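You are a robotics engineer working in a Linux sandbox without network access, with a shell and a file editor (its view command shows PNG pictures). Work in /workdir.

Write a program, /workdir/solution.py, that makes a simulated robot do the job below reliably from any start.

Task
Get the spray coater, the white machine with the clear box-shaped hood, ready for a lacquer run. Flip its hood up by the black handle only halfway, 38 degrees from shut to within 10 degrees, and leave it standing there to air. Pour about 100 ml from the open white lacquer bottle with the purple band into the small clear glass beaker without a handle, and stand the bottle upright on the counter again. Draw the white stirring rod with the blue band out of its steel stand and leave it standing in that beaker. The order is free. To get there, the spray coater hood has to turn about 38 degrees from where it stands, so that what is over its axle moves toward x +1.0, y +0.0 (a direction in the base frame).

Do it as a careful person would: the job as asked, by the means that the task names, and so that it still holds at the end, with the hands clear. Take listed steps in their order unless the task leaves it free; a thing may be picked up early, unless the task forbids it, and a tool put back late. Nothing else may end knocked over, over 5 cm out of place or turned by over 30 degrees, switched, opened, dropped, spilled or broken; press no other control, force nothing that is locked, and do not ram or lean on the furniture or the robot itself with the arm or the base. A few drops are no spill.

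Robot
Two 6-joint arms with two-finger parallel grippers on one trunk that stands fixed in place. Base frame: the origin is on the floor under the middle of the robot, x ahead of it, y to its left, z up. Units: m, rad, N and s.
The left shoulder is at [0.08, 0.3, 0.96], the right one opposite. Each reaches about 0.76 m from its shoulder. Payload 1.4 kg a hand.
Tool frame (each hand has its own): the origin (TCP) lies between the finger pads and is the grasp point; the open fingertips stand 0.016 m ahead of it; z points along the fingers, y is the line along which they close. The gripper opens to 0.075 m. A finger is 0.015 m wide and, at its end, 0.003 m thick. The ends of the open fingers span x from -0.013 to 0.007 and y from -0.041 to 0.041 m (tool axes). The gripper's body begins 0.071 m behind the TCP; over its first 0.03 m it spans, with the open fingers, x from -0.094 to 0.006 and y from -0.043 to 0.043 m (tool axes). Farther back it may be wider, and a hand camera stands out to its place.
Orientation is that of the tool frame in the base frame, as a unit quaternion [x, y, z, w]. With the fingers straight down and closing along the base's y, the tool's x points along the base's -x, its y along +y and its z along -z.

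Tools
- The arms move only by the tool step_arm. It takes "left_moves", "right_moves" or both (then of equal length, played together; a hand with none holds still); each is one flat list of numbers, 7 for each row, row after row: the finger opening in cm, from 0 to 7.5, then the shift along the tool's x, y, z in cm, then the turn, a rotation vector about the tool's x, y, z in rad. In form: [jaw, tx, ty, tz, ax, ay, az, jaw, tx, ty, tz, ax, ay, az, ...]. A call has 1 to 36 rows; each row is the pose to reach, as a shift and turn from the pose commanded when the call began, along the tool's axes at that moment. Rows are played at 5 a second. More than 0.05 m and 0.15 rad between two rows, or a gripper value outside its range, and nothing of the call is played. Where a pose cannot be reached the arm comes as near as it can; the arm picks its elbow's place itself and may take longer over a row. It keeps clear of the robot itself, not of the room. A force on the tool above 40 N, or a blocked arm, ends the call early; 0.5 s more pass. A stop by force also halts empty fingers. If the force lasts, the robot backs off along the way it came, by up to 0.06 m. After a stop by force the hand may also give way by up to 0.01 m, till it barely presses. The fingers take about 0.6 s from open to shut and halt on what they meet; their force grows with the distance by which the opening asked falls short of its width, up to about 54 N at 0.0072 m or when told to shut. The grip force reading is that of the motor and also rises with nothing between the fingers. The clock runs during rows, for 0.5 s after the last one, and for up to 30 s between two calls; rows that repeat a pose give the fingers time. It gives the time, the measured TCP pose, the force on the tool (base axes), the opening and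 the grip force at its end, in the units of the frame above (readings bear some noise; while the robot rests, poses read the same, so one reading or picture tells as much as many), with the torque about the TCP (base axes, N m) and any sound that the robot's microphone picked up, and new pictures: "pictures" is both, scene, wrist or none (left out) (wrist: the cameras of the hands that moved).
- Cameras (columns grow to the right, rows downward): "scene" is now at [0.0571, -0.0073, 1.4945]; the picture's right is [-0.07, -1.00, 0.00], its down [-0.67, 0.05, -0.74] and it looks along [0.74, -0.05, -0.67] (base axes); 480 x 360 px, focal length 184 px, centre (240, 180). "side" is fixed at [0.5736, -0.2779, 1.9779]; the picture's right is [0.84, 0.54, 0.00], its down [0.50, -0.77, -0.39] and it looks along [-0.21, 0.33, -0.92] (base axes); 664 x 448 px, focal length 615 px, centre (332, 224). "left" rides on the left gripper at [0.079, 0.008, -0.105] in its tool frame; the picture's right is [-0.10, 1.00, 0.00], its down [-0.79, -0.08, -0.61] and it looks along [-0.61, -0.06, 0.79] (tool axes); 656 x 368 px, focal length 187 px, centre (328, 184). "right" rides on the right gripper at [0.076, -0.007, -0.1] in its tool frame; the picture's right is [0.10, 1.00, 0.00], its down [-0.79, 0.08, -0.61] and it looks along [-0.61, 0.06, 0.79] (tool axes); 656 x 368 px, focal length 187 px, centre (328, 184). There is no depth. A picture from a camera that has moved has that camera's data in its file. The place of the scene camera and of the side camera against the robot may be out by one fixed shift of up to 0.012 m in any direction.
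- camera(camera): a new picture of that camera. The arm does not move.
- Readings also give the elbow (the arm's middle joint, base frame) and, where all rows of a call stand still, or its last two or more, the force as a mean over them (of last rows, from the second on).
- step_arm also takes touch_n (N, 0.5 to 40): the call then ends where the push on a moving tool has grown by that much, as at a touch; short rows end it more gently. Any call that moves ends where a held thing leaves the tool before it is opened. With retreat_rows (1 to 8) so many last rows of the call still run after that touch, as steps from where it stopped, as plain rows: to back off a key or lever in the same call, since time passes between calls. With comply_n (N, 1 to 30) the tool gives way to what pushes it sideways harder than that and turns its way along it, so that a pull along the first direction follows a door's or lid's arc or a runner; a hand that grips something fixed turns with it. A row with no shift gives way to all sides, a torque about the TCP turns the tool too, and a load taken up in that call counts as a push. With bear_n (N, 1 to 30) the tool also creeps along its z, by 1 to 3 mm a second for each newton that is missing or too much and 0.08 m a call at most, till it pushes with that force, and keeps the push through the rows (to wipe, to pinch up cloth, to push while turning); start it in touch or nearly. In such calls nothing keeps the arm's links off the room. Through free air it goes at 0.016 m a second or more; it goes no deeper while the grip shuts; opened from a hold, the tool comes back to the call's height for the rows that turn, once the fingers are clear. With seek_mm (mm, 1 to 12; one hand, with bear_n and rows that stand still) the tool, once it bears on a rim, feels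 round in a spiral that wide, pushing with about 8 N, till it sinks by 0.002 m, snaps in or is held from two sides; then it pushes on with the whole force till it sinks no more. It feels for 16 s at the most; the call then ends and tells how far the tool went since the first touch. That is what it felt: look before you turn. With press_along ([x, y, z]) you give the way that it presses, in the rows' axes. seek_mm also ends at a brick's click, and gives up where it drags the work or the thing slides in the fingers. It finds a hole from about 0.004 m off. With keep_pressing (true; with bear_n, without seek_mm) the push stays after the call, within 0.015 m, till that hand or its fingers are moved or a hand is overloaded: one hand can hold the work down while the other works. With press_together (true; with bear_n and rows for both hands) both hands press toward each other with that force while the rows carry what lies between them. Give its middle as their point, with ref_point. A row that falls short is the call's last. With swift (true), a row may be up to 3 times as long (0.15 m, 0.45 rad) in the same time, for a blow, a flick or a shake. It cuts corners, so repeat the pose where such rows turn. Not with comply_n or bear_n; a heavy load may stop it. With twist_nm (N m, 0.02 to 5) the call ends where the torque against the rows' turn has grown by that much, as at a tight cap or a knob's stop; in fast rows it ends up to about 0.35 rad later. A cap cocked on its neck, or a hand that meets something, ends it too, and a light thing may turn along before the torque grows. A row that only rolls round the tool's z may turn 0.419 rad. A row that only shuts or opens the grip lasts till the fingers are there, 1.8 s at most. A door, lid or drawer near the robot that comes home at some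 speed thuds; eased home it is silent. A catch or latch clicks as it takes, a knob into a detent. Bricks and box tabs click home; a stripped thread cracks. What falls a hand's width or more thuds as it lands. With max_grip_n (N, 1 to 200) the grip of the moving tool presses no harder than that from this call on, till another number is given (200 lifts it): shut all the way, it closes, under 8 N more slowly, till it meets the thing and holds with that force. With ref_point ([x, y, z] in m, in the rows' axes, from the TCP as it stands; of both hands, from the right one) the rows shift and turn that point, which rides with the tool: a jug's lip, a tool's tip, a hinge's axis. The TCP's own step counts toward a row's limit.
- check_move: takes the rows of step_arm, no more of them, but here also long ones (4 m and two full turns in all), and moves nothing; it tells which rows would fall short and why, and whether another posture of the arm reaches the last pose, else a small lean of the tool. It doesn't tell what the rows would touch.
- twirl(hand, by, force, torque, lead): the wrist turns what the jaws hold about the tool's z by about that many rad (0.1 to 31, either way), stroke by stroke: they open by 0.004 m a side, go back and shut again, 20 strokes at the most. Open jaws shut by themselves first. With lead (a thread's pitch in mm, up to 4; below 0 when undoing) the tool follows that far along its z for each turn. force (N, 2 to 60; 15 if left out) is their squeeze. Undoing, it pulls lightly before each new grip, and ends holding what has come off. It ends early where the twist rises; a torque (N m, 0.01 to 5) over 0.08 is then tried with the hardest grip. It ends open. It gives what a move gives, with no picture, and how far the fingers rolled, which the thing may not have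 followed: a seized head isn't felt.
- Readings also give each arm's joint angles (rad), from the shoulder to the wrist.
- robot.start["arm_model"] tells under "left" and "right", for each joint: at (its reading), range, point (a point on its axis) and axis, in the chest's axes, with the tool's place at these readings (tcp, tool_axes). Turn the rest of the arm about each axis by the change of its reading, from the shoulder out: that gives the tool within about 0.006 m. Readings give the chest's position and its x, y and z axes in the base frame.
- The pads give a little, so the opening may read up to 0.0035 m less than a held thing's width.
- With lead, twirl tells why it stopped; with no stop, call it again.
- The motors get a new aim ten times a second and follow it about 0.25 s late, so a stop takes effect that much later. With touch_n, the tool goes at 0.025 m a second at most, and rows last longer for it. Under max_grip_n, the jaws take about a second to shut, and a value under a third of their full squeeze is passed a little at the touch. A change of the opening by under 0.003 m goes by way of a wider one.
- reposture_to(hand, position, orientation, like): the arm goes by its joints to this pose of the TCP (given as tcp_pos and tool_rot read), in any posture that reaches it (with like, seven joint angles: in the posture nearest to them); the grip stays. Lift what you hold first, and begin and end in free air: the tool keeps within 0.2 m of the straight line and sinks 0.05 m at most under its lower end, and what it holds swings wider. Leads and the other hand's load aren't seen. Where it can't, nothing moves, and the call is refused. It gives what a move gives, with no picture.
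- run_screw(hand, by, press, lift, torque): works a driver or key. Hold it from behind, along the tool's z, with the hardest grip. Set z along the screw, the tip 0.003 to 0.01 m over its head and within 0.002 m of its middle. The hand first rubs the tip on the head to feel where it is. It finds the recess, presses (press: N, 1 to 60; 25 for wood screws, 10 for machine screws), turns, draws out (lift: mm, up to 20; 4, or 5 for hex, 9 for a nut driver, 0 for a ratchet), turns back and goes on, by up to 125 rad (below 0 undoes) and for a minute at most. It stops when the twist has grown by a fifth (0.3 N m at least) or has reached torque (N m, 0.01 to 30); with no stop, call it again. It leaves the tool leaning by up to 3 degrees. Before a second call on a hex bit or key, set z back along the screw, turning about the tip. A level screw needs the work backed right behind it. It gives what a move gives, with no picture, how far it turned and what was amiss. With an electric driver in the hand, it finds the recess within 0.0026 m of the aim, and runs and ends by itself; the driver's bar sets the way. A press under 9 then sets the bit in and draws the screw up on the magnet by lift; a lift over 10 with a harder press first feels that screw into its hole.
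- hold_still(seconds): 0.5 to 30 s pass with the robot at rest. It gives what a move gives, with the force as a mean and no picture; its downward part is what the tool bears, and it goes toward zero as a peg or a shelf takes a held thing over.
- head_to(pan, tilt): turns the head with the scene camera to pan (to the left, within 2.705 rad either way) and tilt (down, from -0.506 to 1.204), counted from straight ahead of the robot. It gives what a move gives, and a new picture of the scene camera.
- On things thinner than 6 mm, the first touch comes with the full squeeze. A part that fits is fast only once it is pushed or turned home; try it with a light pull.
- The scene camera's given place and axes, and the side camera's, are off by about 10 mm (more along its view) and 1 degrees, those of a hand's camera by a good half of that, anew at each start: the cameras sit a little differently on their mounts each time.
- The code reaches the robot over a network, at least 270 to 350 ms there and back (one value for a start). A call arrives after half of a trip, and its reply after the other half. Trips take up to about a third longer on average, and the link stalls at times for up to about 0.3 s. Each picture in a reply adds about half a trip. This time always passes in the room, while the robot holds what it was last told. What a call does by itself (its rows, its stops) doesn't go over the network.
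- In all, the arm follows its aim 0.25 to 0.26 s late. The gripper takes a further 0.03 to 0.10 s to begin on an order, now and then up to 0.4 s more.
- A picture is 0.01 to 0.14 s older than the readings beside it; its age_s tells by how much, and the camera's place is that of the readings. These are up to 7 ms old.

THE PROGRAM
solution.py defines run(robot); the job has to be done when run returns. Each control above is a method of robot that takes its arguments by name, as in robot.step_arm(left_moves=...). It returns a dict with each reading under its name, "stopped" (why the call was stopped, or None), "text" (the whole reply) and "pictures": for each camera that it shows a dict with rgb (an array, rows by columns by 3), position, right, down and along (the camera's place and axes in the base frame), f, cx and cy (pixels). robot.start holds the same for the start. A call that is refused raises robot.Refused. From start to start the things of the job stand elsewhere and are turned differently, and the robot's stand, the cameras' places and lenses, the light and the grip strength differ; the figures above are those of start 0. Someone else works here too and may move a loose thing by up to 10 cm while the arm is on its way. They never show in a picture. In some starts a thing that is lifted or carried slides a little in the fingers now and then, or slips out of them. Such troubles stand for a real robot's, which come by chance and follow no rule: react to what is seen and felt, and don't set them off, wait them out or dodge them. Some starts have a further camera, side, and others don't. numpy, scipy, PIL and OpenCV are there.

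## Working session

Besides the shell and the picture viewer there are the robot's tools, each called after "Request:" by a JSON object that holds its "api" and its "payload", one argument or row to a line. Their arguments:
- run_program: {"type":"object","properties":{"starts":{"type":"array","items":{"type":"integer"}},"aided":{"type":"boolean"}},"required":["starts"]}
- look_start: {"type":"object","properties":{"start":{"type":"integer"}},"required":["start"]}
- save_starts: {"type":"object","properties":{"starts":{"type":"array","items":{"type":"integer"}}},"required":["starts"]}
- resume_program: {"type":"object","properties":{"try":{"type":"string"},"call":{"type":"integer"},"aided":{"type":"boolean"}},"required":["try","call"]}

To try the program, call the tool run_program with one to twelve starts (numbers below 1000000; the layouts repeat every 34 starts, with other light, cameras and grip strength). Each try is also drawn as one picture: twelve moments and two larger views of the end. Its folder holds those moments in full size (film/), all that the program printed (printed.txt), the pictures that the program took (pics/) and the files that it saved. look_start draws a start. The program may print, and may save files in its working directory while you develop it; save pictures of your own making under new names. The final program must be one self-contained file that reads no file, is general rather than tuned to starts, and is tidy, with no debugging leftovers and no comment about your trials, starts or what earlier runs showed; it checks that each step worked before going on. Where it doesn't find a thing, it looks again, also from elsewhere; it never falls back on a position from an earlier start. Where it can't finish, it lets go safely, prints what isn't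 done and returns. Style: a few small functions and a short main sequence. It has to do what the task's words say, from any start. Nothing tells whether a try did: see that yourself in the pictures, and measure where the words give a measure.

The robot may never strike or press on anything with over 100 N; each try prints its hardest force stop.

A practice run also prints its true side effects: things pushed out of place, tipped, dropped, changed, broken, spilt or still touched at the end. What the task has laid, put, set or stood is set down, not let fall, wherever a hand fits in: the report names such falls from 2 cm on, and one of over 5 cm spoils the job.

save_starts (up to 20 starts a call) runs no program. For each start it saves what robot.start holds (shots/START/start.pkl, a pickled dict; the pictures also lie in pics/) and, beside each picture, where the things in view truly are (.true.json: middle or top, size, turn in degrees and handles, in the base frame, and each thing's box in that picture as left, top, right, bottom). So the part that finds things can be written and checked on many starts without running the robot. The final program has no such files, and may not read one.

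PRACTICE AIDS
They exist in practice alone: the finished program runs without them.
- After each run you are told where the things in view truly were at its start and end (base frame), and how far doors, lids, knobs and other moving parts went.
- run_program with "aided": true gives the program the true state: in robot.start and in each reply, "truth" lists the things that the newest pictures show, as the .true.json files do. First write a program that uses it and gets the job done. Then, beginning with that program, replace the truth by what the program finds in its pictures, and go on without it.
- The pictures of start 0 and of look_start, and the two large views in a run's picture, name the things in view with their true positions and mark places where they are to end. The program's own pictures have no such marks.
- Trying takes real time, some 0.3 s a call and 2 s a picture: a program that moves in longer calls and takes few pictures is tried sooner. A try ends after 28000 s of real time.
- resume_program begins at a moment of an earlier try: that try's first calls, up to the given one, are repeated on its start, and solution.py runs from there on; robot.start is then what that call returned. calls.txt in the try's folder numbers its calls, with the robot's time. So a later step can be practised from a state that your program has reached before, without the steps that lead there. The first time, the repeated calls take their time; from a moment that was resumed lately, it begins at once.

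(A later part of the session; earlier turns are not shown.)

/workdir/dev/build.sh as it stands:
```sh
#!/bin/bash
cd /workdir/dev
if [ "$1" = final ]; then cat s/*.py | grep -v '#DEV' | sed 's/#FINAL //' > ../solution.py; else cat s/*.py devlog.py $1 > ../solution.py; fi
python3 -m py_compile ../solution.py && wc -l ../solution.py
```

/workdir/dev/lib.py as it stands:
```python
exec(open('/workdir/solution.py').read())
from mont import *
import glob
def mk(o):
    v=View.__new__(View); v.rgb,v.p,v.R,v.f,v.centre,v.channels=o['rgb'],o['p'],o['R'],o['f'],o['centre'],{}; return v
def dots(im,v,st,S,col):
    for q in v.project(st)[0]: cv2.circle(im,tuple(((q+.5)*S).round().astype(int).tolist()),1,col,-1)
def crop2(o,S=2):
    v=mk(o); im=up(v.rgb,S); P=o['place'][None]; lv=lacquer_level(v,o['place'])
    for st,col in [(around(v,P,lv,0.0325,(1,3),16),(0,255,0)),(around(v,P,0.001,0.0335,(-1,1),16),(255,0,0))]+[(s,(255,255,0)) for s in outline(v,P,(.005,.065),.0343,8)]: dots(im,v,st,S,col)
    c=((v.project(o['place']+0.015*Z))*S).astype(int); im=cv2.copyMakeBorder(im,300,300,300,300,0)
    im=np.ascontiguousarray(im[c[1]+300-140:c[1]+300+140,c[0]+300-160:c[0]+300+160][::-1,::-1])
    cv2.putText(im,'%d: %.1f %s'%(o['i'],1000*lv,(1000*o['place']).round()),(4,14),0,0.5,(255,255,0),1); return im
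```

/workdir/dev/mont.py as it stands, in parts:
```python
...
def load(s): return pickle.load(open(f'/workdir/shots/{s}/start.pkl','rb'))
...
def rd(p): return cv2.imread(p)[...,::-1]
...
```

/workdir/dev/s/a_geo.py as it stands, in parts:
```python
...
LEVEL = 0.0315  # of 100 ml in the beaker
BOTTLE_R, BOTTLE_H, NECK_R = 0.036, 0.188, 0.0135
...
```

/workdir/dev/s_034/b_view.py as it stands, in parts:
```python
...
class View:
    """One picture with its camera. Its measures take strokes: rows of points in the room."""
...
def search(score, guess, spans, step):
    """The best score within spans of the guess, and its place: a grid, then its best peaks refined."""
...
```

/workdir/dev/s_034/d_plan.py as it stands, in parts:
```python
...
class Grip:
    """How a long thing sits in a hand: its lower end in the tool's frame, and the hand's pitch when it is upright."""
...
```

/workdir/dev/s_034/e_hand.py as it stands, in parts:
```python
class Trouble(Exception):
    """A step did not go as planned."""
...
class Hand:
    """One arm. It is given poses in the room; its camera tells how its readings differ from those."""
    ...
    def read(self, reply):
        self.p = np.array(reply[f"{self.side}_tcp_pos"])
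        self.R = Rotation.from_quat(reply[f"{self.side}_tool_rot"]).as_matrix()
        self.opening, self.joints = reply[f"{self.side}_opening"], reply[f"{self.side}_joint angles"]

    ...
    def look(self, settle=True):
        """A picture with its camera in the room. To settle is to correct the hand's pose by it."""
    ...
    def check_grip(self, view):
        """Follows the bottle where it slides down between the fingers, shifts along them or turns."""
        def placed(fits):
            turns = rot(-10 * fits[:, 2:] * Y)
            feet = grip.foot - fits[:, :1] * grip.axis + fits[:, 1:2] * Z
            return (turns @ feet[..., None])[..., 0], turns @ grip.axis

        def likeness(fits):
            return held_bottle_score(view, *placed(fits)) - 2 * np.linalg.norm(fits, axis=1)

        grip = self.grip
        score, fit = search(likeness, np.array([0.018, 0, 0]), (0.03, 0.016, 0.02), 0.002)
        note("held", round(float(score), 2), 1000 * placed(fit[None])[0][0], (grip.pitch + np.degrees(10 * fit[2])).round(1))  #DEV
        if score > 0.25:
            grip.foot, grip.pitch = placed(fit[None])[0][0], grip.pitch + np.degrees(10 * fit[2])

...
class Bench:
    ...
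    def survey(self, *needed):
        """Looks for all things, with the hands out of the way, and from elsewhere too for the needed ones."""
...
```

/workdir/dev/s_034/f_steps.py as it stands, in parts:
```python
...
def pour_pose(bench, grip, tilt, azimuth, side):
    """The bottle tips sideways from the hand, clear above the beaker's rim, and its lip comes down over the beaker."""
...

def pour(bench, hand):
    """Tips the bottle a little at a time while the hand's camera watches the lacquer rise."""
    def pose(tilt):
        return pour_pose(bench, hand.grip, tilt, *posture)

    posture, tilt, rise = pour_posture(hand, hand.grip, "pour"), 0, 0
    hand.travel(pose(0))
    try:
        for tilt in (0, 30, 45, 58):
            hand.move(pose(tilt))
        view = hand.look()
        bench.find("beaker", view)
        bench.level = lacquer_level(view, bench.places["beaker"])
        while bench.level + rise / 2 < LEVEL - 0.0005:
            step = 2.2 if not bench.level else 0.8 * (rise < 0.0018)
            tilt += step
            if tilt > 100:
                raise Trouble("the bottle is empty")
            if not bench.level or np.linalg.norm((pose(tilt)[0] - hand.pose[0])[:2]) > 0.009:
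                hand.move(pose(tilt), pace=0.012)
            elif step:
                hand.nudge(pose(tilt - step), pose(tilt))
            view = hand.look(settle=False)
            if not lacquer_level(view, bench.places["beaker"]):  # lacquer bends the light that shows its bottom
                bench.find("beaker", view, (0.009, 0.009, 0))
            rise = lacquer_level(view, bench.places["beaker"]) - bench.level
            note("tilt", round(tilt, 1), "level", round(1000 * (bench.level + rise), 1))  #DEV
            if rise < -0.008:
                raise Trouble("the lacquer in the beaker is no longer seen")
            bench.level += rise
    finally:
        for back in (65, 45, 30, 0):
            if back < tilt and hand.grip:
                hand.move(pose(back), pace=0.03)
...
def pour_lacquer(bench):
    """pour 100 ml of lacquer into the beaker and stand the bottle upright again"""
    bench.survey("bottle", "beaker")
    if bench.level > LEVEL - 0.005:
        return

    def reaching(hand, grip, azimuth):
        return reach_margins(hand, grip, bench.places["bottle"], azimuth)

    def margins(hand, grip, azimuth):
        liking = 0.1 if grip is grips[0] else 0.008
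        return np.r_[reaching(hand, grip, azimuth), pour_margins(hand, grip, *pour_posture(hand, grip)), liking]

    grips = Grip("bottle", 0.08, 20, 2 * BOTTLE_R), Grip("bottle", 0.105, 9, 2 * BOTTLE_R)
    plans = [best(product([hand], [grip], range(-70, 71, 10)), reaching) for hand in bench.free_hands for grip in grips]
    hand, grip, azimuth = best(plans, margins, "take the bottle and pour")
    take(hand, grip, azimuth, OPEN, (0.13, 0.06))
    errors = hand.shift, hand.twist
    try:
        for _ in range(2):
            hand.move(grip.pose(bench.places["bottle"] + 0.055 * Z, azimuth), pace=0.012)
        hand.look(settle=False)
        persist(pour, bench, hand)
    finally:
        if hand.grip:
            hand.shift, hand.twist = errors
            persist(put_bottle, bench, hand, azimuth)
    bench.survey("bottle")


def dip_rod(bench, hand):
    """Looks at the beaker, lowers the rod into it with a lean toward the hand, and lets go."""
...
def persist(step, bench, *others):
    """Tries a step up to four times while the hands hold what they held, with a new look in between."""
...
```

View /tmp/a.png

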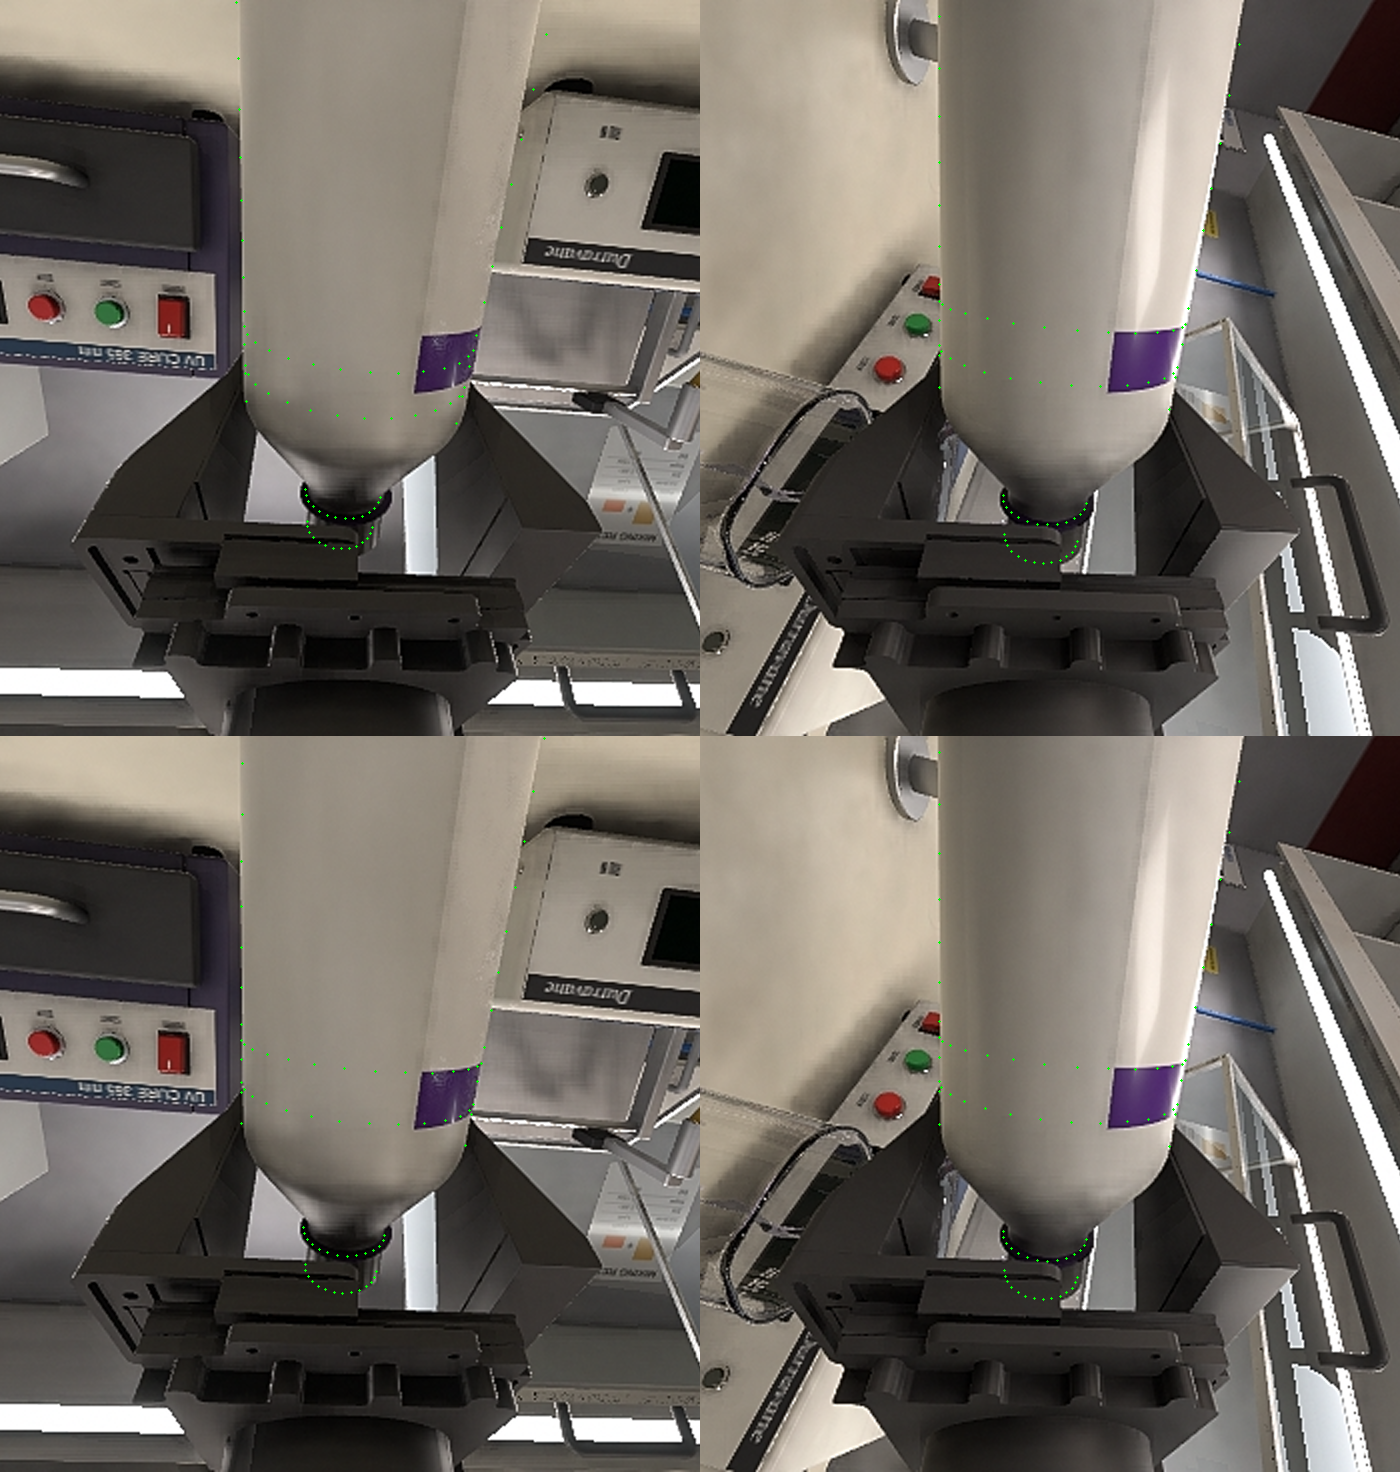

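```bash
cd /workdir/dev; cat /workdir/runs/036_start284233/pics/034_right.json; echo; cat > u2.py <<'EOF'
from lib import *
import json,os,sys,re
from types import SimpleNamespace as NS
from multiprocessing import Pool
def pic(p):
    c=json.load(open(p[:-4]+'.json')); c['rgb']=np.ascontiguousarray(rd(p)); return c
def clear(m):
    x,z=1000*m[0],1000*m[2]
    return min(-0.825*(x+8.8)+0.566*(z-16.3), -0.596*(x+42.4)+0.803*(z+32.7))
st=load(284233); CAM={}
for side in('left','right'):
    v=View(st['pictures'][side]); R=Rotation.from_quat(st[side+'_tool_rot']).as_matrix()
    CAM[side]=R.T@(v.p-st[side+'_tcp_pos']),R.T@v.R
def one(run):
    allp=sorted(glob.glob(run+'/pics/*.png')); groups=[[]]
    for p in allp:
        if 'scene' in p or 'side' in os.path.basename(p): groups.append([])
        else: groups[-1].append(p)
    g=max(groups,key=len); side='left' if 'left' in g[0] else 'right'
    v=View(pic(run+f'/pics/000_{side}.png')); v.p,v.R=CAM[side]
    cam=v.p+search(partial(finger_score,v),np.zeros(3),[0.02]*3,0.002)[1],v.R
    el=np.degrees(np.arcsin(pic(g[1])['along'][2])); g0=(0.08,20) if el<24 else (0.105,9)
    h=NS(grip=Grip('bottle',*g0,0.072)); out=[]
    for p in g[2:5]+g[-4:]:
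        v=View(pic(p)); v.p,v.R=cam; Hand.check_grip(h,v); m=h.grip.foot+BOTTLE_H*h.grip.axis
        out.append('(%d,%d|%d)'%(1000*m[0],1000*m[2],clear(m)))
    return '%-16s %s %2d el%3.0f h%3.0f p%2.0f '%(os.path.basename(run),side[0],g0[1],el,-1000*h.grip.foot@h.grip.axis,h.grip.pitch)+' '.join(out)
if __name__=='__main__':
    with Pool(4) as P:
        for s in P.imap(one,sorted(r for a in sys.argv[1:] for r in glob.glob(f'/workdir/runs/{a}_*'))): print(s,flush=True)
EOF
nproc; OMP_NUM_THREADS=1 python u2.py 035 036
```

```text
{"position": [0.419, -0.1257, 0.9678], "right": [-0.0227, 0.9992, -0.0345], "down": [-0.3545, 0.0242, 0.9348], "along": [0.9348, 0.0334, 0.3536], "f": 187.4, "cx": 328.0, "cy": 184.0, "age_s": 0.044}
2
035_start148618  r 20 el 18 h 83 p20 (-98,-35|31) (-97,-37|29) (-96,-39|26) (-96,-38|27) (-98,-35|31) (-97,-35|30) (-98,-34|32)
035_start166722  r 20 el 17 h100 p22 (-103,-38|31) (-100,-40|28) (-99,-40|28) (-100,-39|28) (-100,-39|28) (-100,-39|28) (-81,-32|23)
035_start28218   r 20 el 19 h 80 p19 (-101,-37|31) (-100,-38|30) (-101,-36|32) (-101,-35|32) (-101,-35|32) (-100,-39|28) (-101,-36|32)
035_start324931  r 20 el 21 h 77 p20 (-106,-31|39) (-106,-32|38) (-106,-32|38) (-106,-33|36) (-106,-33|36) (-104,-36|34) (-106,-32|37)
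035_start419204  r 20 el 15 h 81 p25 (-105,-35|35) (-104,-36|34) (-104,-35|34) (-103,-40|30) (-103,-40|30) (-102,-40|29) (-97,-45|22)
035_start46769   r 20 el 14 h 81 p23 (-98,-43|25) (-97,-44|23) (-98,-44|24) (-98,-43|24) (-98,-43|24) (-97,-40|27) (-98,-44|23)
035_start628677  r 20 el 22 h 88 p23 (-87,-52|11) (-91,-44|20) (-91,-43|20) (-91,-44|20) (-91,-44|20) (-91,-44|20) (-87,-50|12)
035_start718298  l 20 el 18 h 80 p20 (-100,-39|28) (-102,-35|33) (-102,-35|33) (-99,-40|27) (-100,-39|29) (-100,-39|29) (-102,-36|32)
035_start742494  r 20 el 14 h 89 p24 (-95,-33|30) (-93,-38|26) (-93,-38|26) (-93,-39|25) (-93,-39|25) (-93,-39|25) (-91,-37|25)
035_start764514  r 20 el 19 h 80 p21 (-101,-38|30) (-100,-39|29) (-100,-39|29) (-102,-36|32) (-102,-34|34) (-102,-34|34) (-101,-36|32)
035_start832864  r 20 el 16 h 82 p21 (-99,-38|29) (-100,-35|32) (-100,-36|31) (-98,-40|27) (-97,-40|26) (-98,-40|27) (-99,-37|29)
035_start960182  r 20 el 18 h 80 p21 (-102,-36|32) (-102,-35|33) (-102,-35|34) (-102,-35|33) (-102,-35|33) (-102,-35|33) (-101,-39|29)
036_start101399  r 20 el 17 h 83 p20 (-98,-36|29) (-98,-36|29) (-98,-36|30) (-98,-36|30) (-97,-37|28) (-97,-37|28) (-98,-37|29)
036_start112175  l 20 el 20 h 78 p23 (-101,-41|28) (-101,-41|28) (-103,-36|33) (-103,-37|32) (-102,-38|31) (-102,-38|31) (-101,-41|27)
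036_start213341  r 20 el 21 h 87 p20 (-99,-37|30) (-92,-41|22) (-92,-42|22) (-92,-42|22) (-92,-42|22) (-92,-42|22) (-90,-44|19)
036_start284233  r 20 el 21 h135 p21 (-60,-23|17) (-48,-36|1) (-48,-36|0) (-49,-35|1) (-49,-35|1) (-48,-35|1) (-41,-40|-6)
036_start372919  l  9 el 30 h109 p14 (-81,-15|37) (-74,-17|31) (-73,-17|30) (-73,-18|30) (-73,-18|30) (-74,-18|30) (-77,-18|32)
036_start467476  r 20 el 16 h 82 p21 (-99,-37|30) (-99,-37|30) (-99,-37|30) (-99,-37|30) (-99,-37|30) (-99,-37|29) (-98,-38|28)
036_start474210  r 20 el 19 h 80 p24 (-102,-35|32) (-101,-35|33) (-101,-34|33) (-101,-33|34) (-101,-36|32) (-100,-37|30) (-97,-46|21)
036_start530056  r 20 el 17 h 79 p23 (-102,-38|31) (-102,-38|31) (-102,-37|31) (-104,-31|37) (-103,-32|36) (-103,-34|35) (-100,-42|27)
036_start532829  l 20 el 19 h 80 p20 (-101,-36|32) (-101,-35|33) (-101,-35|33) (-101,-35|33) (-101,-36|32) (-101,-36|31) (-101,-36|32)
036_start89353   r 20 el 17 h 78 p20 (-105,-31|38) (-103,-35|33) (-103,-36|33) (-103,-35|34) (-104,-34|35) (-106,-30|39) (-105,-32|37)
036_start964608  r 20 el 18 h 84 p23 (-99,-40|27) (-99,-40|27) (-101,-38|30) (-98,-40|27) (-98,-40|27) (-98,-40|27) (-92,-48|16)
036_start96676   l 20 el 19 h 77 p20 (-105,-33|36) (-105,-33|36) (-105,-33|36) (-101,-37|31) (-105,-36|34) (-105,-33|36) (-105,-33|37)
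```

```bash
cd /workdir/dev; python - <<'EOF'
import glob,re,numpy as np,os
for f in sorted(glob.glob('/workdir/runs/03[0-4]_*/notes.txt')):
    t=open(f).read()
    H=re.findall(r'held (\S+) \[\s*(\S+)\s+(\S+)\s+(\S+?)\s*\] (\S+)',t)
    if not H: continue
    H=np.array(H,float); a=np.radians(H[:,4]); x=H[:,1]-188*np.cos(a); z=H[:,3]-188*np.sin(a)
    c=np.minimum(-0.825*(x+8.8)+0.566*(z-16.3), -0.596*(x+42.4)+0.803*(z+32.7)); h=H[:,1]*np.cos(a)+H[:,3]*np.sin(a)
    print(f.split('/')[3],'n',len(H),'h %.0f..%.0f'%(h.min(),h.max()),'pitch %.0f..%.0f'%(H[:,4].min(),H[:,4].max()),'clear first %.0f min %.0f med %.0f last %.0f'%(c[0],c[:-1].min() if len(c)>1 else c[0],np.median(c),c[-1]),'slip' if 'slipped' in t else '')
EOF
```

```text
030_start215297 n 24 h 80..84 pitch 19..23 clear first 33 min 22 med 25 last 21 
030_start226441 n 24 h 79..81 pitch 20..22 clear first 33 min 29 med 30 last 33 
030_start228391 n 30 h 78..102 pitch 20..23 clear first 38 min 25 med 28 last 27 
030_start287223 n 20 h 83..85 pitch 20..21 clear first 27 min 27 med 29 last 29 
030_start517147 n 24 h 106..108 pitch 8..9 clear first 43 min 39 med 41 last 41 
030_start608690 n 23 h 81..82 pitch 19..20 clear first 34 min 31 med 33 last 32 
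030_start656189 n 26 h 80..81 pitch 19..20 clear first 35 min 33 med 33 last 34 
030_start750639 n 24 h 80..81 pitch 18..22 clear first 31 min 31 med 38 last 33 
030_start761469 n 22 h 76..86 pitch 22..27 clear first 35 min 23 med 25 last 24 
030_start845932 n 24 h 81..81 pitch 19..20 clear first 34 min 30 med 31 last 30 
030_start907561 n 25 h 81..82 pitch 20..22 clear first 33 min 29 med 32 last 33 
030_start954634 n 26 h 76..77 pitch 19..21 clear first 34 min 31 med 33 last 34 
032_start228391 n 27 h 82..106 pitch 19..23 clear first 23 min 17 med 20 last 16 
032_start27 n 26 h 79..80 pitch 20..23 clear first 32 min 28 med 31 last 33 
032_start520115 n 26 h 78..78 pitch 20..21 clear first 35 min 32 med 33 last 33 
033_start215297 n 26 h 79..80 pitch 19..23 clear first 33 min 30 med 30 last 28 
033_start22 n 26 h 78..79 pitch 19..22 clear first 36 min 28 med 31 last 34 
033_start228391 n 27 h 75..75 pitch 19..22 clear first 41 min 36 med 38 last 43 
033_start24 n 23 h 79..79 pitch 20..22 clear first 34 min 29 med 31 last 34 
033_start27 n 25 h 79..80 pitch 20..22 clear first 32 min 29 med 31 last 31 
033_start28 n 24 h 81..83 pitch 20..23 clear first 34 min 27 med 29 last 32 
033_start31 n 25 h 79..85 pitch 19..26 clear first 33 min 27 med 31 last 15 
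033_start517147 n 26 h 84..104 pitch 8..18 clear first 41 min 28 med 29 last 31 slip
033_start520115 n 26 h 79..80 pitch 20..21 clear first 35 min 33 med 35 last 36 
033_start761469 n 25 h 85..85 pitch 22..25 clear first 21 min 19 med 23 last 21 
034_start13 n 24 h 78..78 pitch 17..19 clear first 37 min 35 med 36 last 36 
034_start32 n 24 h 81..81 pitch 20..23 clear first 32 min 26 med 29 last 30 
034_start7 n 23 h 106..107 pitch 9..10 clear first 39 min 37 med 37 last 37 slip
```

```bash
cd /workdir/dev; cp -r s s_036; grep -h '^ *held' /workdir/runs/03[0-4]_*/notes.txt | awk '{print $2}' | sort -n | awk '{a[NR]=$1} END{print NR, a[1],a[2],a[3],a[int(NR*0.01)],a[int(NR*0.05)],a[int(NR/2)]}'; python - <<'EOF'
import re
p='/workdir/dev/s/f_steps.py'; s=open(p).read()
s=s.replace('''def pour(bench, hand):
    """Tips the bottle a little at a time while the hand's camera watches the lacquer rise."""
    def pose(tilt):
        return pour_pose(bench, hand.grip, tilt, *posture)

''','''def fit_to_pour(grip):
    """The fingers are below the bottle's shoulder, and their slanting edges are clear of the stream from its mouth."""
    x, _, z = grip.foot + BOTTLE_H * grip.axis
    return -grip.foot @ grip.axis < 0.12 and z - x > 0.035


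def pour(bench, hand):
    """Tips the bottle a little at a time while the hand's camera watches the lacquer rise."""
    def pose(tilt):
        return pour_pose(bench, hand.grip, tilt, *posture)

''')
s=s.replace("while bench.level + rise / 2 < LEVEL - 0.0005:","while bench.level + rise / 2 < LEVEL - 0.0005 and fit_to_pour(hand.grip):")
s=s.replace('''        hand.look(settle=False)
        persist(pour, bench, hand)
''','''        hand.look(settle=False)
        if fit_to_pour(grip):
            persist(pour, bench, hand)
''')
s=s.replace('''            persist(put_bottle, bench, hand, azimuth)
    bench.survey("bottle")
''','''            persist(put_bottle, bench, hand, azimuth)
    if bench.level <= LEVEL - 0.005:
        raise Trouble("the bottle has slid too far in the fingers")
    bench.survey("bottle")
''')
open(p,'w').write(s)
p='/workdir/dev/s/e_hand.py'; s=open(p).read()
s=s.replace("search(likeness, np.array([0.018, 0, 0]), (0.03, 0.016, 0.02), 0.002)","search(likeness, np.array([0.024, 0, 0]), (0.036, 0.02, 0.02), 0.002)")
open(p,'w').write(s)
EOF
diff -r s s_036; ./build.sh; OMP_NUM_THREADS=1 python u2.py 035 036
```

```text
695 0.27 0.28 0.3 0.31 0.35 0.66
diff -r s/e_hand.py s_036/e_hand.py
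177c177
<         score, fit = search(likeness, np.array([0.024, 0, 0]), (0.036, 0.02, 0.02), 0.002)
---
>         score, fit = search(likeness, np.array([0.018, 0, 0]), (0.03, 0.016, 0.02), 0.002)
diff -r s/f_steps.py s_036/f_steps.py
122,127d121
< def fit_to_pour(grip):
<     """The fingers are below the bottle's shoulder, and their slanting edges are clear of the stream from its mouth."""
<     x, _, z = grip.foot + BOTTLE_H * grip.axis
<     return -grip.foot @ grip.axis < 0.12 and z - x > 0.035
< 
< 
141c135
<         while bench.level + rise / 2 < LEVEL - 0.0005 and fit_to_pour(hand.grip):
---
>         while bench.level + rise / 2 < LEVEL - 0.0005:
214,215c208
<         if fit_to_pour(grip):
<             persist(pour, bench, hand)
---
>         persist(pour, bench, hand)
220,221d212
<     if bench.level <= LEVEL - 0.005:
<         raise Trouble("the bottle has slid too far in the fingers")
1102 ../solution.py
035_start148618  r 20 el 18 h 83 p20 (-98,-35|31) (-97,-37|29) (-96,-39|26) (-96,-38|27) (-98,-35|31) (-97,-35|30) (-98,-34|32)
035_start166722  r 20 el 17 h100 p22 (-103,-38|31) (-100,-40|28) (-99,-40|28) (-100,-39|28) (-100,-39|28) (-100,-39|28) (-81,-32|23)
035_start28218   r 20 el 19 h 80 p19 (-101,-37|31) (-100,-38|30) (-101,-36|32) (-101,-35|32) (-101,-35|32) (-100,-39|28) (-101,-36|32)
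035_start324931  r 20 el 21 h 77 p20 (-106,-31|39) (-106,-32|38) (-106,-32|38) (-106,-33|36) (-106,-33|36) (-104,-36|34) (-106,-32|37)
035_start419204  r 20 el 15 h 81 p25 (-105,-35|35) (-104,-36|34) (-104,-35|34) (-103,-40|30) (-103,-40|30) (-102,-40|29) (-97,-45|22)
035_start46769   r 20 el 14 h 81 p23 (-98,-43|25) (-97,-44|23) (-98,-44|24) (-98,-43|24) (-98,-43|24) (-97,-40|27) (-98,-44|23)
035_start628677  r 20 el 22 h 88 p23 (-87,-52|11) (-91,-44|20) (-91,-43|20) (-91,-44|20) (-91,-44|20) (-91,-44|20) (-87,-50|12)
035_start718298  l 20 el 18 h 80 p20 (-100,-39|28) (-102,-35|33) (-102,-35|33) (-99,-40|27) (-100,-39|29) (-100,-39|29) (-102,-36|32)
035_start742494  r 20 el 14 h 89 p24 (-95,-33|30) (-93,-38|26) (-93,-38|26) (-93,-39|25) (-93,-39|25) (-93,-39|25) (-91,-37|25)
035_start764514  r 20 el 19 h 80 p21 (-101,-38|30) (-100,-39|29) (-100,-39|29) (-102,-36|32) (-102,-34|34) (-102,-34|34) (-101,-36|32)
035_start832864  r 20 el 16 h 82 p21 (-99,-38|29) (-100,-35|32) (-100,-36|31) (-98,-40|27) (-97,-40|26) (-98,-40|27) (-99,-37|29)
035_start960182  r 20 el 18 h 80 p21 (-102,-36|32) (-102,-35|33) (-102,-35|34) (-102,-35|33) (-102,-35|33) (-102,-35|33) (-101,-39|29)
036_start101399  r 20 el 17 h 83 p20 (-98,-36|29) (-98,-36|29) (-98,-36|30) (-98,-36|30) (-97,-37|28) (-97,-37|28) (-98,-37|29)
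036_start112175  l 20 el 20 h 78 p23 (-101,-41|28) (-101,-41|28) (-103,-36|33) (-103,-37|32) (-102,-38|31) (-102,-38|31) (-101,-41|27)
036_start213341  r 20 el 21 h 87 p20 (-99,-37|30) (-92,-41|22) (-92,-42|22) (-92,-42|22) (-92,-42|22) (-92,-42|22) (-90,-44|19)
036_start284233  r 20 el 21 h131 p24 (-51,-32|5) (-48,-35|1) (-48,-36|0) (-49,-35|1) (-49,-35|1) (-49,-35|1) (-40,-47|-13)
036_start372919  l  9 el 30 h109 p14 (-81,-15|37) (-74,-17|31) (-73,-17|30) (-73,-18|30) (-73,-18|30) (-74,-18|30) (-77,-18|32)
036_start467476  r 20 el 16 h 82 p21 (-99,-37|30) (-99,-37|30) (-99,-37|30) (-99,-37|30) (-99,-37|30) (-99,-37|29) (-98,-38|28)
036_start474210  r 20 el 19 h 80 p24 (-102,-35|32) (-101,-35|33) (-101,-34|33) (-101,-33|34) (-101,-36|32) (-100,-37|30) (-97,-46|21)
036_start530056  r 20 el 17 h 79 p23 (-102,-38|31) (-102,-38|31) (-102,-37|31) (-104,-31|37) (-103,-32|36) (-103,-34|35) (-100,-42|27)
036_start532829  l 20 el 19 h 80 p20 (-101,-36|32) (-101,-35|33) (-101,-35|33) (-101,-35|33) (-101,-36|32) (-101,-36|31) (-101,-36|32)
036_start89353   r 20 el 17 h 78 p20 (-105,-31|38) (-103,-35|33) (-103,-36|33) (-103,-35|34) (-104,-34|35) (-106,-30|39) (-105,-32|37)
036_start964608  r 20 el 18 h 84 p23 (-99,-40|27) (-99,-40|27) (-101,-38|30) (-98,-40|27) (-98,-40|27) (-98,-40|27) (-92,-48|16)
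036_start96676   l 20 el 19 h 77 p20 (-105,-33|36) (-105,-33|36) (-105,-33|36) (-101,-37|31) (-105,-36|34) (-105,-33|36) (-105,-33|37)
```

Request:
{"api": "run_program", "payload": {
  "starts": [284233]
}}

```text
start 284233: the program ran to its end; ended at 288 s after 155 calls; force stops 0; side effects: none; picture: runs/038_start284233/film.png
truly, at the start (base frame, m): spray coater hood middle [0.777, 0.12, 1.112], turned to -0.0 degrees (shut 0.0, open 75.0); lacquer bottle middle [0.602, -0.128, 0.994], turned 117.0 degrees; lab beaker middle [0.56, 0.039, 0.947], turned 42.0 degrees; wash counter top [0.55, -0.05, 0.9], turned -90.0 degrees; stirring rod middle [0.495, 0.329, 1.008], turned -180.0 degrees; lid middle [0.57, -0.21, 0.908], turned -180.0 degrees; stirring rod stand middle [0.495, 0.329, 0.937], turned -180.0 degrees; spray coater power switch middle [0.653, 0.252, 0.946], turned to -7.0 degrees (shut -7.0, open 7.0); spray coater start button middle [0.654, 0.204, 0.946], slid to -0.0 (shut 0.0, open 0.003); spray coater stop button middle [0.654, 0.154, 0.946], slid to -0.0 (shut 0.0, open 0.003); circuit board middle [0.55, -0.65, 0.908], turned -180.0 degrees; ultraviolet curing box power switch middle [0.763, -0.261, 1.048], turned to -7.0 degrees (shut -7.0, open 7.0); ultraviolet curing box stop button middle [0.764, -0.356, 1.048], slid to -0.0 (shut 0.0, open 0.003); ultraviolet curing box drawer middle [0.799, -0.37, 0.951], slid to 0.0 (shut 0.0, open 0.16); potting mould middle [0.55, 0.637, 0.925], turned -90.0 degrees; wash cupboard second door middle [0.46, 0.415, 0.493], turned to 0.0 degrees (shut 0.0, open 95.0)
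truly, at the end (base frame, m): spray coater hood middle [0.777, 0.12, 1.226], turned to 35.9 degrees (shut 0.0, open 75.0); lacquer bottle middle [0.602, -0.128, 0.994], turned 121.0 degrees; lab beaker middle [0.56, 0.039, 0.947], turned 41.0 degrees; wash counter top [0.55, -0.05, 0.9], turned -90.0 degrees; stirring rod middle [0.54, 0.053, 0.992], turned 150.0 degrees; stirring rod stand middle [0.495, 0.329, 0.937], turned -180.0 degrees; lid middle [0.57, -0.21, 0.908], turned -180.0 degrees; potting mould middle [0.55, 0.637, 0.925], turned -90.0 degrees; circuit board middle [0.55, -0.65, 0.908], turned -180.0 degrees; spray coater power switch middle [0.653, 0.252, 0.946], turned to -7.0 degrees (shut -7.0, open 7.0)
truly, parts that move: spray coater hood turns from 0 (shut) to 75 (open) degrees: -0 at the start, -0 to 36 on the way, 35.9 at the end; spray coater power switch turns from -7 (shut) to 7 (open) degrees: -7 at the start, -7 to -7 on the way, -7 at the end; spray coater start button slides from 0 (shut) to 3 (open) mm: -0 at the start, -0 to -0 on the way, -0 at the end; spray coater stop button slides from 0 (shut) to 3 (open) mm: -0 at the start, -0 to -0 on the way, -0 at the end; ultraviolet curing box power switch turns from -7 (shut) to 7 (open) degrees: -7 at the start, -7 to -7 on the way, -7 at the end; ultraviolet curing box stop button slides from 0 (shut) to 3 (open) mm: -0 at the start, -0 to -0 on the way, -0 at the end; ultraviolet curing box drawer slides from 0 (shut) to 160 (open) mm: 0 at the start, 0 to 0 on the way, 0 at the end; wash cupboard second door turns from 0 (shut) to 95 (open) degrees: 0 at the start, 0 to 0 on the way, 0 at the end
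```

```bash
cd /workdir/runs/038_start284233; cat printed.txt; grep -v -e 'pour/move' -e 'travel/move' notes.txt | sed -n '25,110p' | cut -c1-170
```

```text
 14 t32 attempt/persist/raise_hood/set_jaw l p[ 634  133 1109] lag[ 1  0 -4] sag[ 0.   0.3 -0.1] op9.5 
 15 t40 attempt/persist/raise_hood/swing_hood l p[ 626  134 1176] lag[-6  2 57] sag[-3.4 -9.1 -0.4] op9.4 
      hood 11.4 aim 13.1 drag 6
 16 t46 attempt/persist/raise_hood/swing_hood l p[ 632  134 1245] lag[-11   5  54] sag[-3.2 -8.5 -0.1] op9.3 
      hood 23.7 aim 24.9 drag 6.0
 17 t51 attempt/persist/raise_hood/swing_hood l p[ 653  134 1318] lag[-13   6  37] sag[-2.5 -6.5  0. ] op9.2 
      hood 37.1 aim 37.2 drag 6.0
 18 t53 attempt/persist/raise_hood/set_jaw l p[ 650  135 1328] lag[-10   5  27] sag[-1.5 -4.7  0.2] op32.3 
 19 t57 attempt/persist/raise_hood/move l p[ 583  167 1339] lag[-6  2  5] sag[-0.3 -0.6 -0.1] op32.3 
      plan move [] room 56
      coater 0.67
      spot hood 0.94 35.9
      spot bottle 0.5 [ 590.9 -117.   900. ]
      spot beaker 0.74 [546.4  52.  900. ]
      spot rod 0.71 [482.  344.3 900. ]
      coater 0.67
      spot hood 0.93 35.8
      spot bottle 0.5 [ 590.4 -116.8  900. ]
      spot beaker 0.73 [546.7  52.2 900. ]
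      spot rod 0.71 [482.9 344.5 900. ]
      plan take the bottle and pour ['right', 20, 0] room 19
      plan move [] room 66
 24 t75 attempt/persist/pour_lacquer/take/look/picture r p[ 466 -117 1024] lag[2 1 0] sag[ 0.1 -0.7 -0.3] op75.1 
      coater 0.41
      look right shift [ -1.5  12.4 -13.3] twist [-3.6  2.9  0.1]
      find bottle 0.83 [ 7.5  7.1 -0.1]
 25 t79 attempt/persist/pour_lacquer/take/move r p[ 541 -122 1012] lag[4 0 2] sag[ 0.3 -0.4  0.1] op75.1 
 26 t80 attempt/persist/pour_lacquer/take/look/picture r p[ 541 -122 1012] lag[4 0 2] sag[ 0.3 -0.4  0.1] op75.1 
      coater 0.34
      look right shift [ -5.2  11.6 -14.8] twist [-3.1  3.2  0.3]
      find bottle 0.76 [-0.6 -5.6  3.4]
 27 t84 attempt/persist/pour_lacquer/take/move r p[ 604 -126 1005] lag[ 2  0 -5] sag[-0.7  0.4  0.3] op75.1 
 28 t86 attempt/persist/pour_lacquer/take/set_jaw r p[ 605 -127 1005] lag[ 2  0 -5] sag[-0.6  0.4  0.2] op70.3 
 29 t88 attempt/persist/pour_lacquer/move r p[ 598 -127 1009] lag[ 6  0 39] sag[ 1.5 -5.2 -0.2] op70.3 
 30 t89 attempt/persist/pour_lacquer/move* r p[ 598 -129 1009] lag[ 8  2 50] sag[ 2.5 -7.2 -0.3] op70.3 
 31 t90 attempt/persist/pour_lacquer/move* r p[ 597 -130 1013] lag[ 9  3 57] sag[ 3.1 -8.3 -0.5] op70.3 
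 32 t91 attempt/persist/pour_lacquer/move* r p[ 598 -128 1022] lag[ 9  1 59] sag[ 3.2 -8.7 -0.7] op70.3 
 33 t92 attempt/persist/pour_lacquer/move* r p[ 599 -128 1031] lag[ 9  1 62] sag[ 3.6 -9.1 -0.8] op70.3 
 34 t93 attempt/persist/pour_lacquer/look/picture* r p[ 600 -128 1031] lag[ 9  2 61] sag[ 3.5 -9.1 -0.7] op70.3 
      held 0.59 [84.8  0.  23.6] 17.8
      look right shift [ -5.2  11.6 -14.8] twist [-3.1  3.2  0.3]
      plan pour ['right', np.float64(17.834219534405488), 64, -1] room 20
      plan move [] room 27
 64 t131 attempt/persist/pour_lacquer/persist/pour/look/picture r p[ 455   77 1065] lag[-2  2 23] sag[ 3.3 -2.2  1.7] op70.1 
      held 0.68 [86.1  0.  24.3] 19.7
      coater 0.39
      look right shift [  4.3  24.  -17.8] twist [-2.7  1.8  0. ]
      find beaker 0.84 [13.5  8.6 -1.5]
 66 t136 attempt/persist/pour_lacquer/persist/pour/look/picture r p[ 460   75 1057] lag[-1  2 26] sag[ 2.9 -2.   2. ] op70.1 
      held 0.65 [86.1  0.  25.8] 21.2
      look right shift [  4.3  24.  -17.8] twist [-2.7  1.8  0. ]
      find beaker 0.84 [-1.3 -0.6  0. ]
      tilt 60.2 level 0
 68 t139 attempt/persist/pour_lacquer/persist/pour/look/picture r p[ 461   75 1062] lag[-3  1 24] sag[ 2.9 -1.8  1.8] op70.1 
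      held 0.65 [86.3  0.  23.5] 19.3
      look right shift [  4.3  24.  -17.8] twist [-2.7  1.8  0. ]
      find beaker 0.83 [0.2 0.2 0. ]
      tilt 62.4 level 0
 70 t142 attempt/persist/pour_lacquer/persist/pour/look/picture* r p[ 461   75 1052] lag[-4 -1 34] sag[ 3.4 -3.   1.3] op70.1 
      held 0.68 [86.3  0.  23.5] 19.3
      look right shift [  4.3  24.  -17.8] twist [-2.7  1.8  0. ]
      find beaker 0.87 [ 0.6 -0.4  0. ]
      tilt 64.6 level 0
 73 t144 attempt/persist/pour_lacquer/persist/pour/look/picture* r p[ 462   75 1058] lag[-6 -2 39] sag[ 3.7 -3.5  1.7] op70.1 
      held 0.65 [86.2  0.  23.8] 19.5
      look right shift [  4.3  24.  -17.8] twist [-2.7  1.8  0. ]
      find beaker 0.85 [0.2 0.  0. ]
      tilt 66.8 level 0
 76 t147 attempt/persist/pour_lacquer/persist/pour/look/picture* r p[ 461   73 1062] lag[-7 -2 40] sag[ 3.6 -3.4  1.9] op70.1 
      held 0.68 [86.2  0.  23.5] 19.2
      look right shift [  4.3  24.  -17.8] twist [-2.7  1.8  0. ]
      find beaker 0.87 [-0.1 -0.4  0. ]
      tilt 69.0 level 0
 79 t150 attempt/persist/pour_lacquer/persist/pour/look/picture* r p[ 460   73 1066] lag[-6 -2 37] sag[ 3.8 -3.3  2.2] op70.1 
      held 0.66 [85.9  0.  24.1] 19.8
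      look right shift [  4.3  24.  -17.8] twist [-2.7  1.8  0. ]
      find beaker 0.86 [-0.8 -0.9  0. ]
      tilt 71.2 level 0
 83 t154 attempt/persist/pour_lacquer/persist/pour/look/picture r p[ 458   72 1075] lag[-4 -2 27] sag[ 2.9 -2.2  1.8] op70.1 
      held 0.67 [86.1  0.  23.7] 19.5
      look right shift [  4.3  24.  -17.8] twist [-2.7  1.8  0. ]
      find beaker 0.8 [-1.3 -0.8  0. ]
      tilt 73.4 level 0
 85 t157 attempt/persist/pour_lacquer/persist/pour/look/picture r p[ 458   72 1077] lag[-4 -2 19] sag[ 2.3 -0.9  1.6] op70.1 
      held 0.66 [86.1  0.  24. ] 19.7
      look right shift [  4.3  24.  -17.8] twist [-2.7  1.8  0. ]
```

```bash
cd /workdir/dev; cat > devslid.py <<'EOF'


_take, _fit, STATE = take, fit_to_pour, {"takes": 0, "bench": None}
def take(hand, grip, azimuth, jaw, stops, lift=0.0):
    if grip.name == "bottle":
        STATE["takes"] += 1; STATE["bench"] = hand.bench
        if STATE["takes"] == 1: lift = 0.127 + grip.foot @ grip.axis
    return _take(hand, grip, azimuth, jaw, stops, lift)
def fit_to_pour(grip):
    return _fit(grip) and not (STATE["takes"] == 2 and STATE["bench"].level > 0.011)
EOF
./build.sh devslid.py
```

```text
1112 ../solution.py
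```

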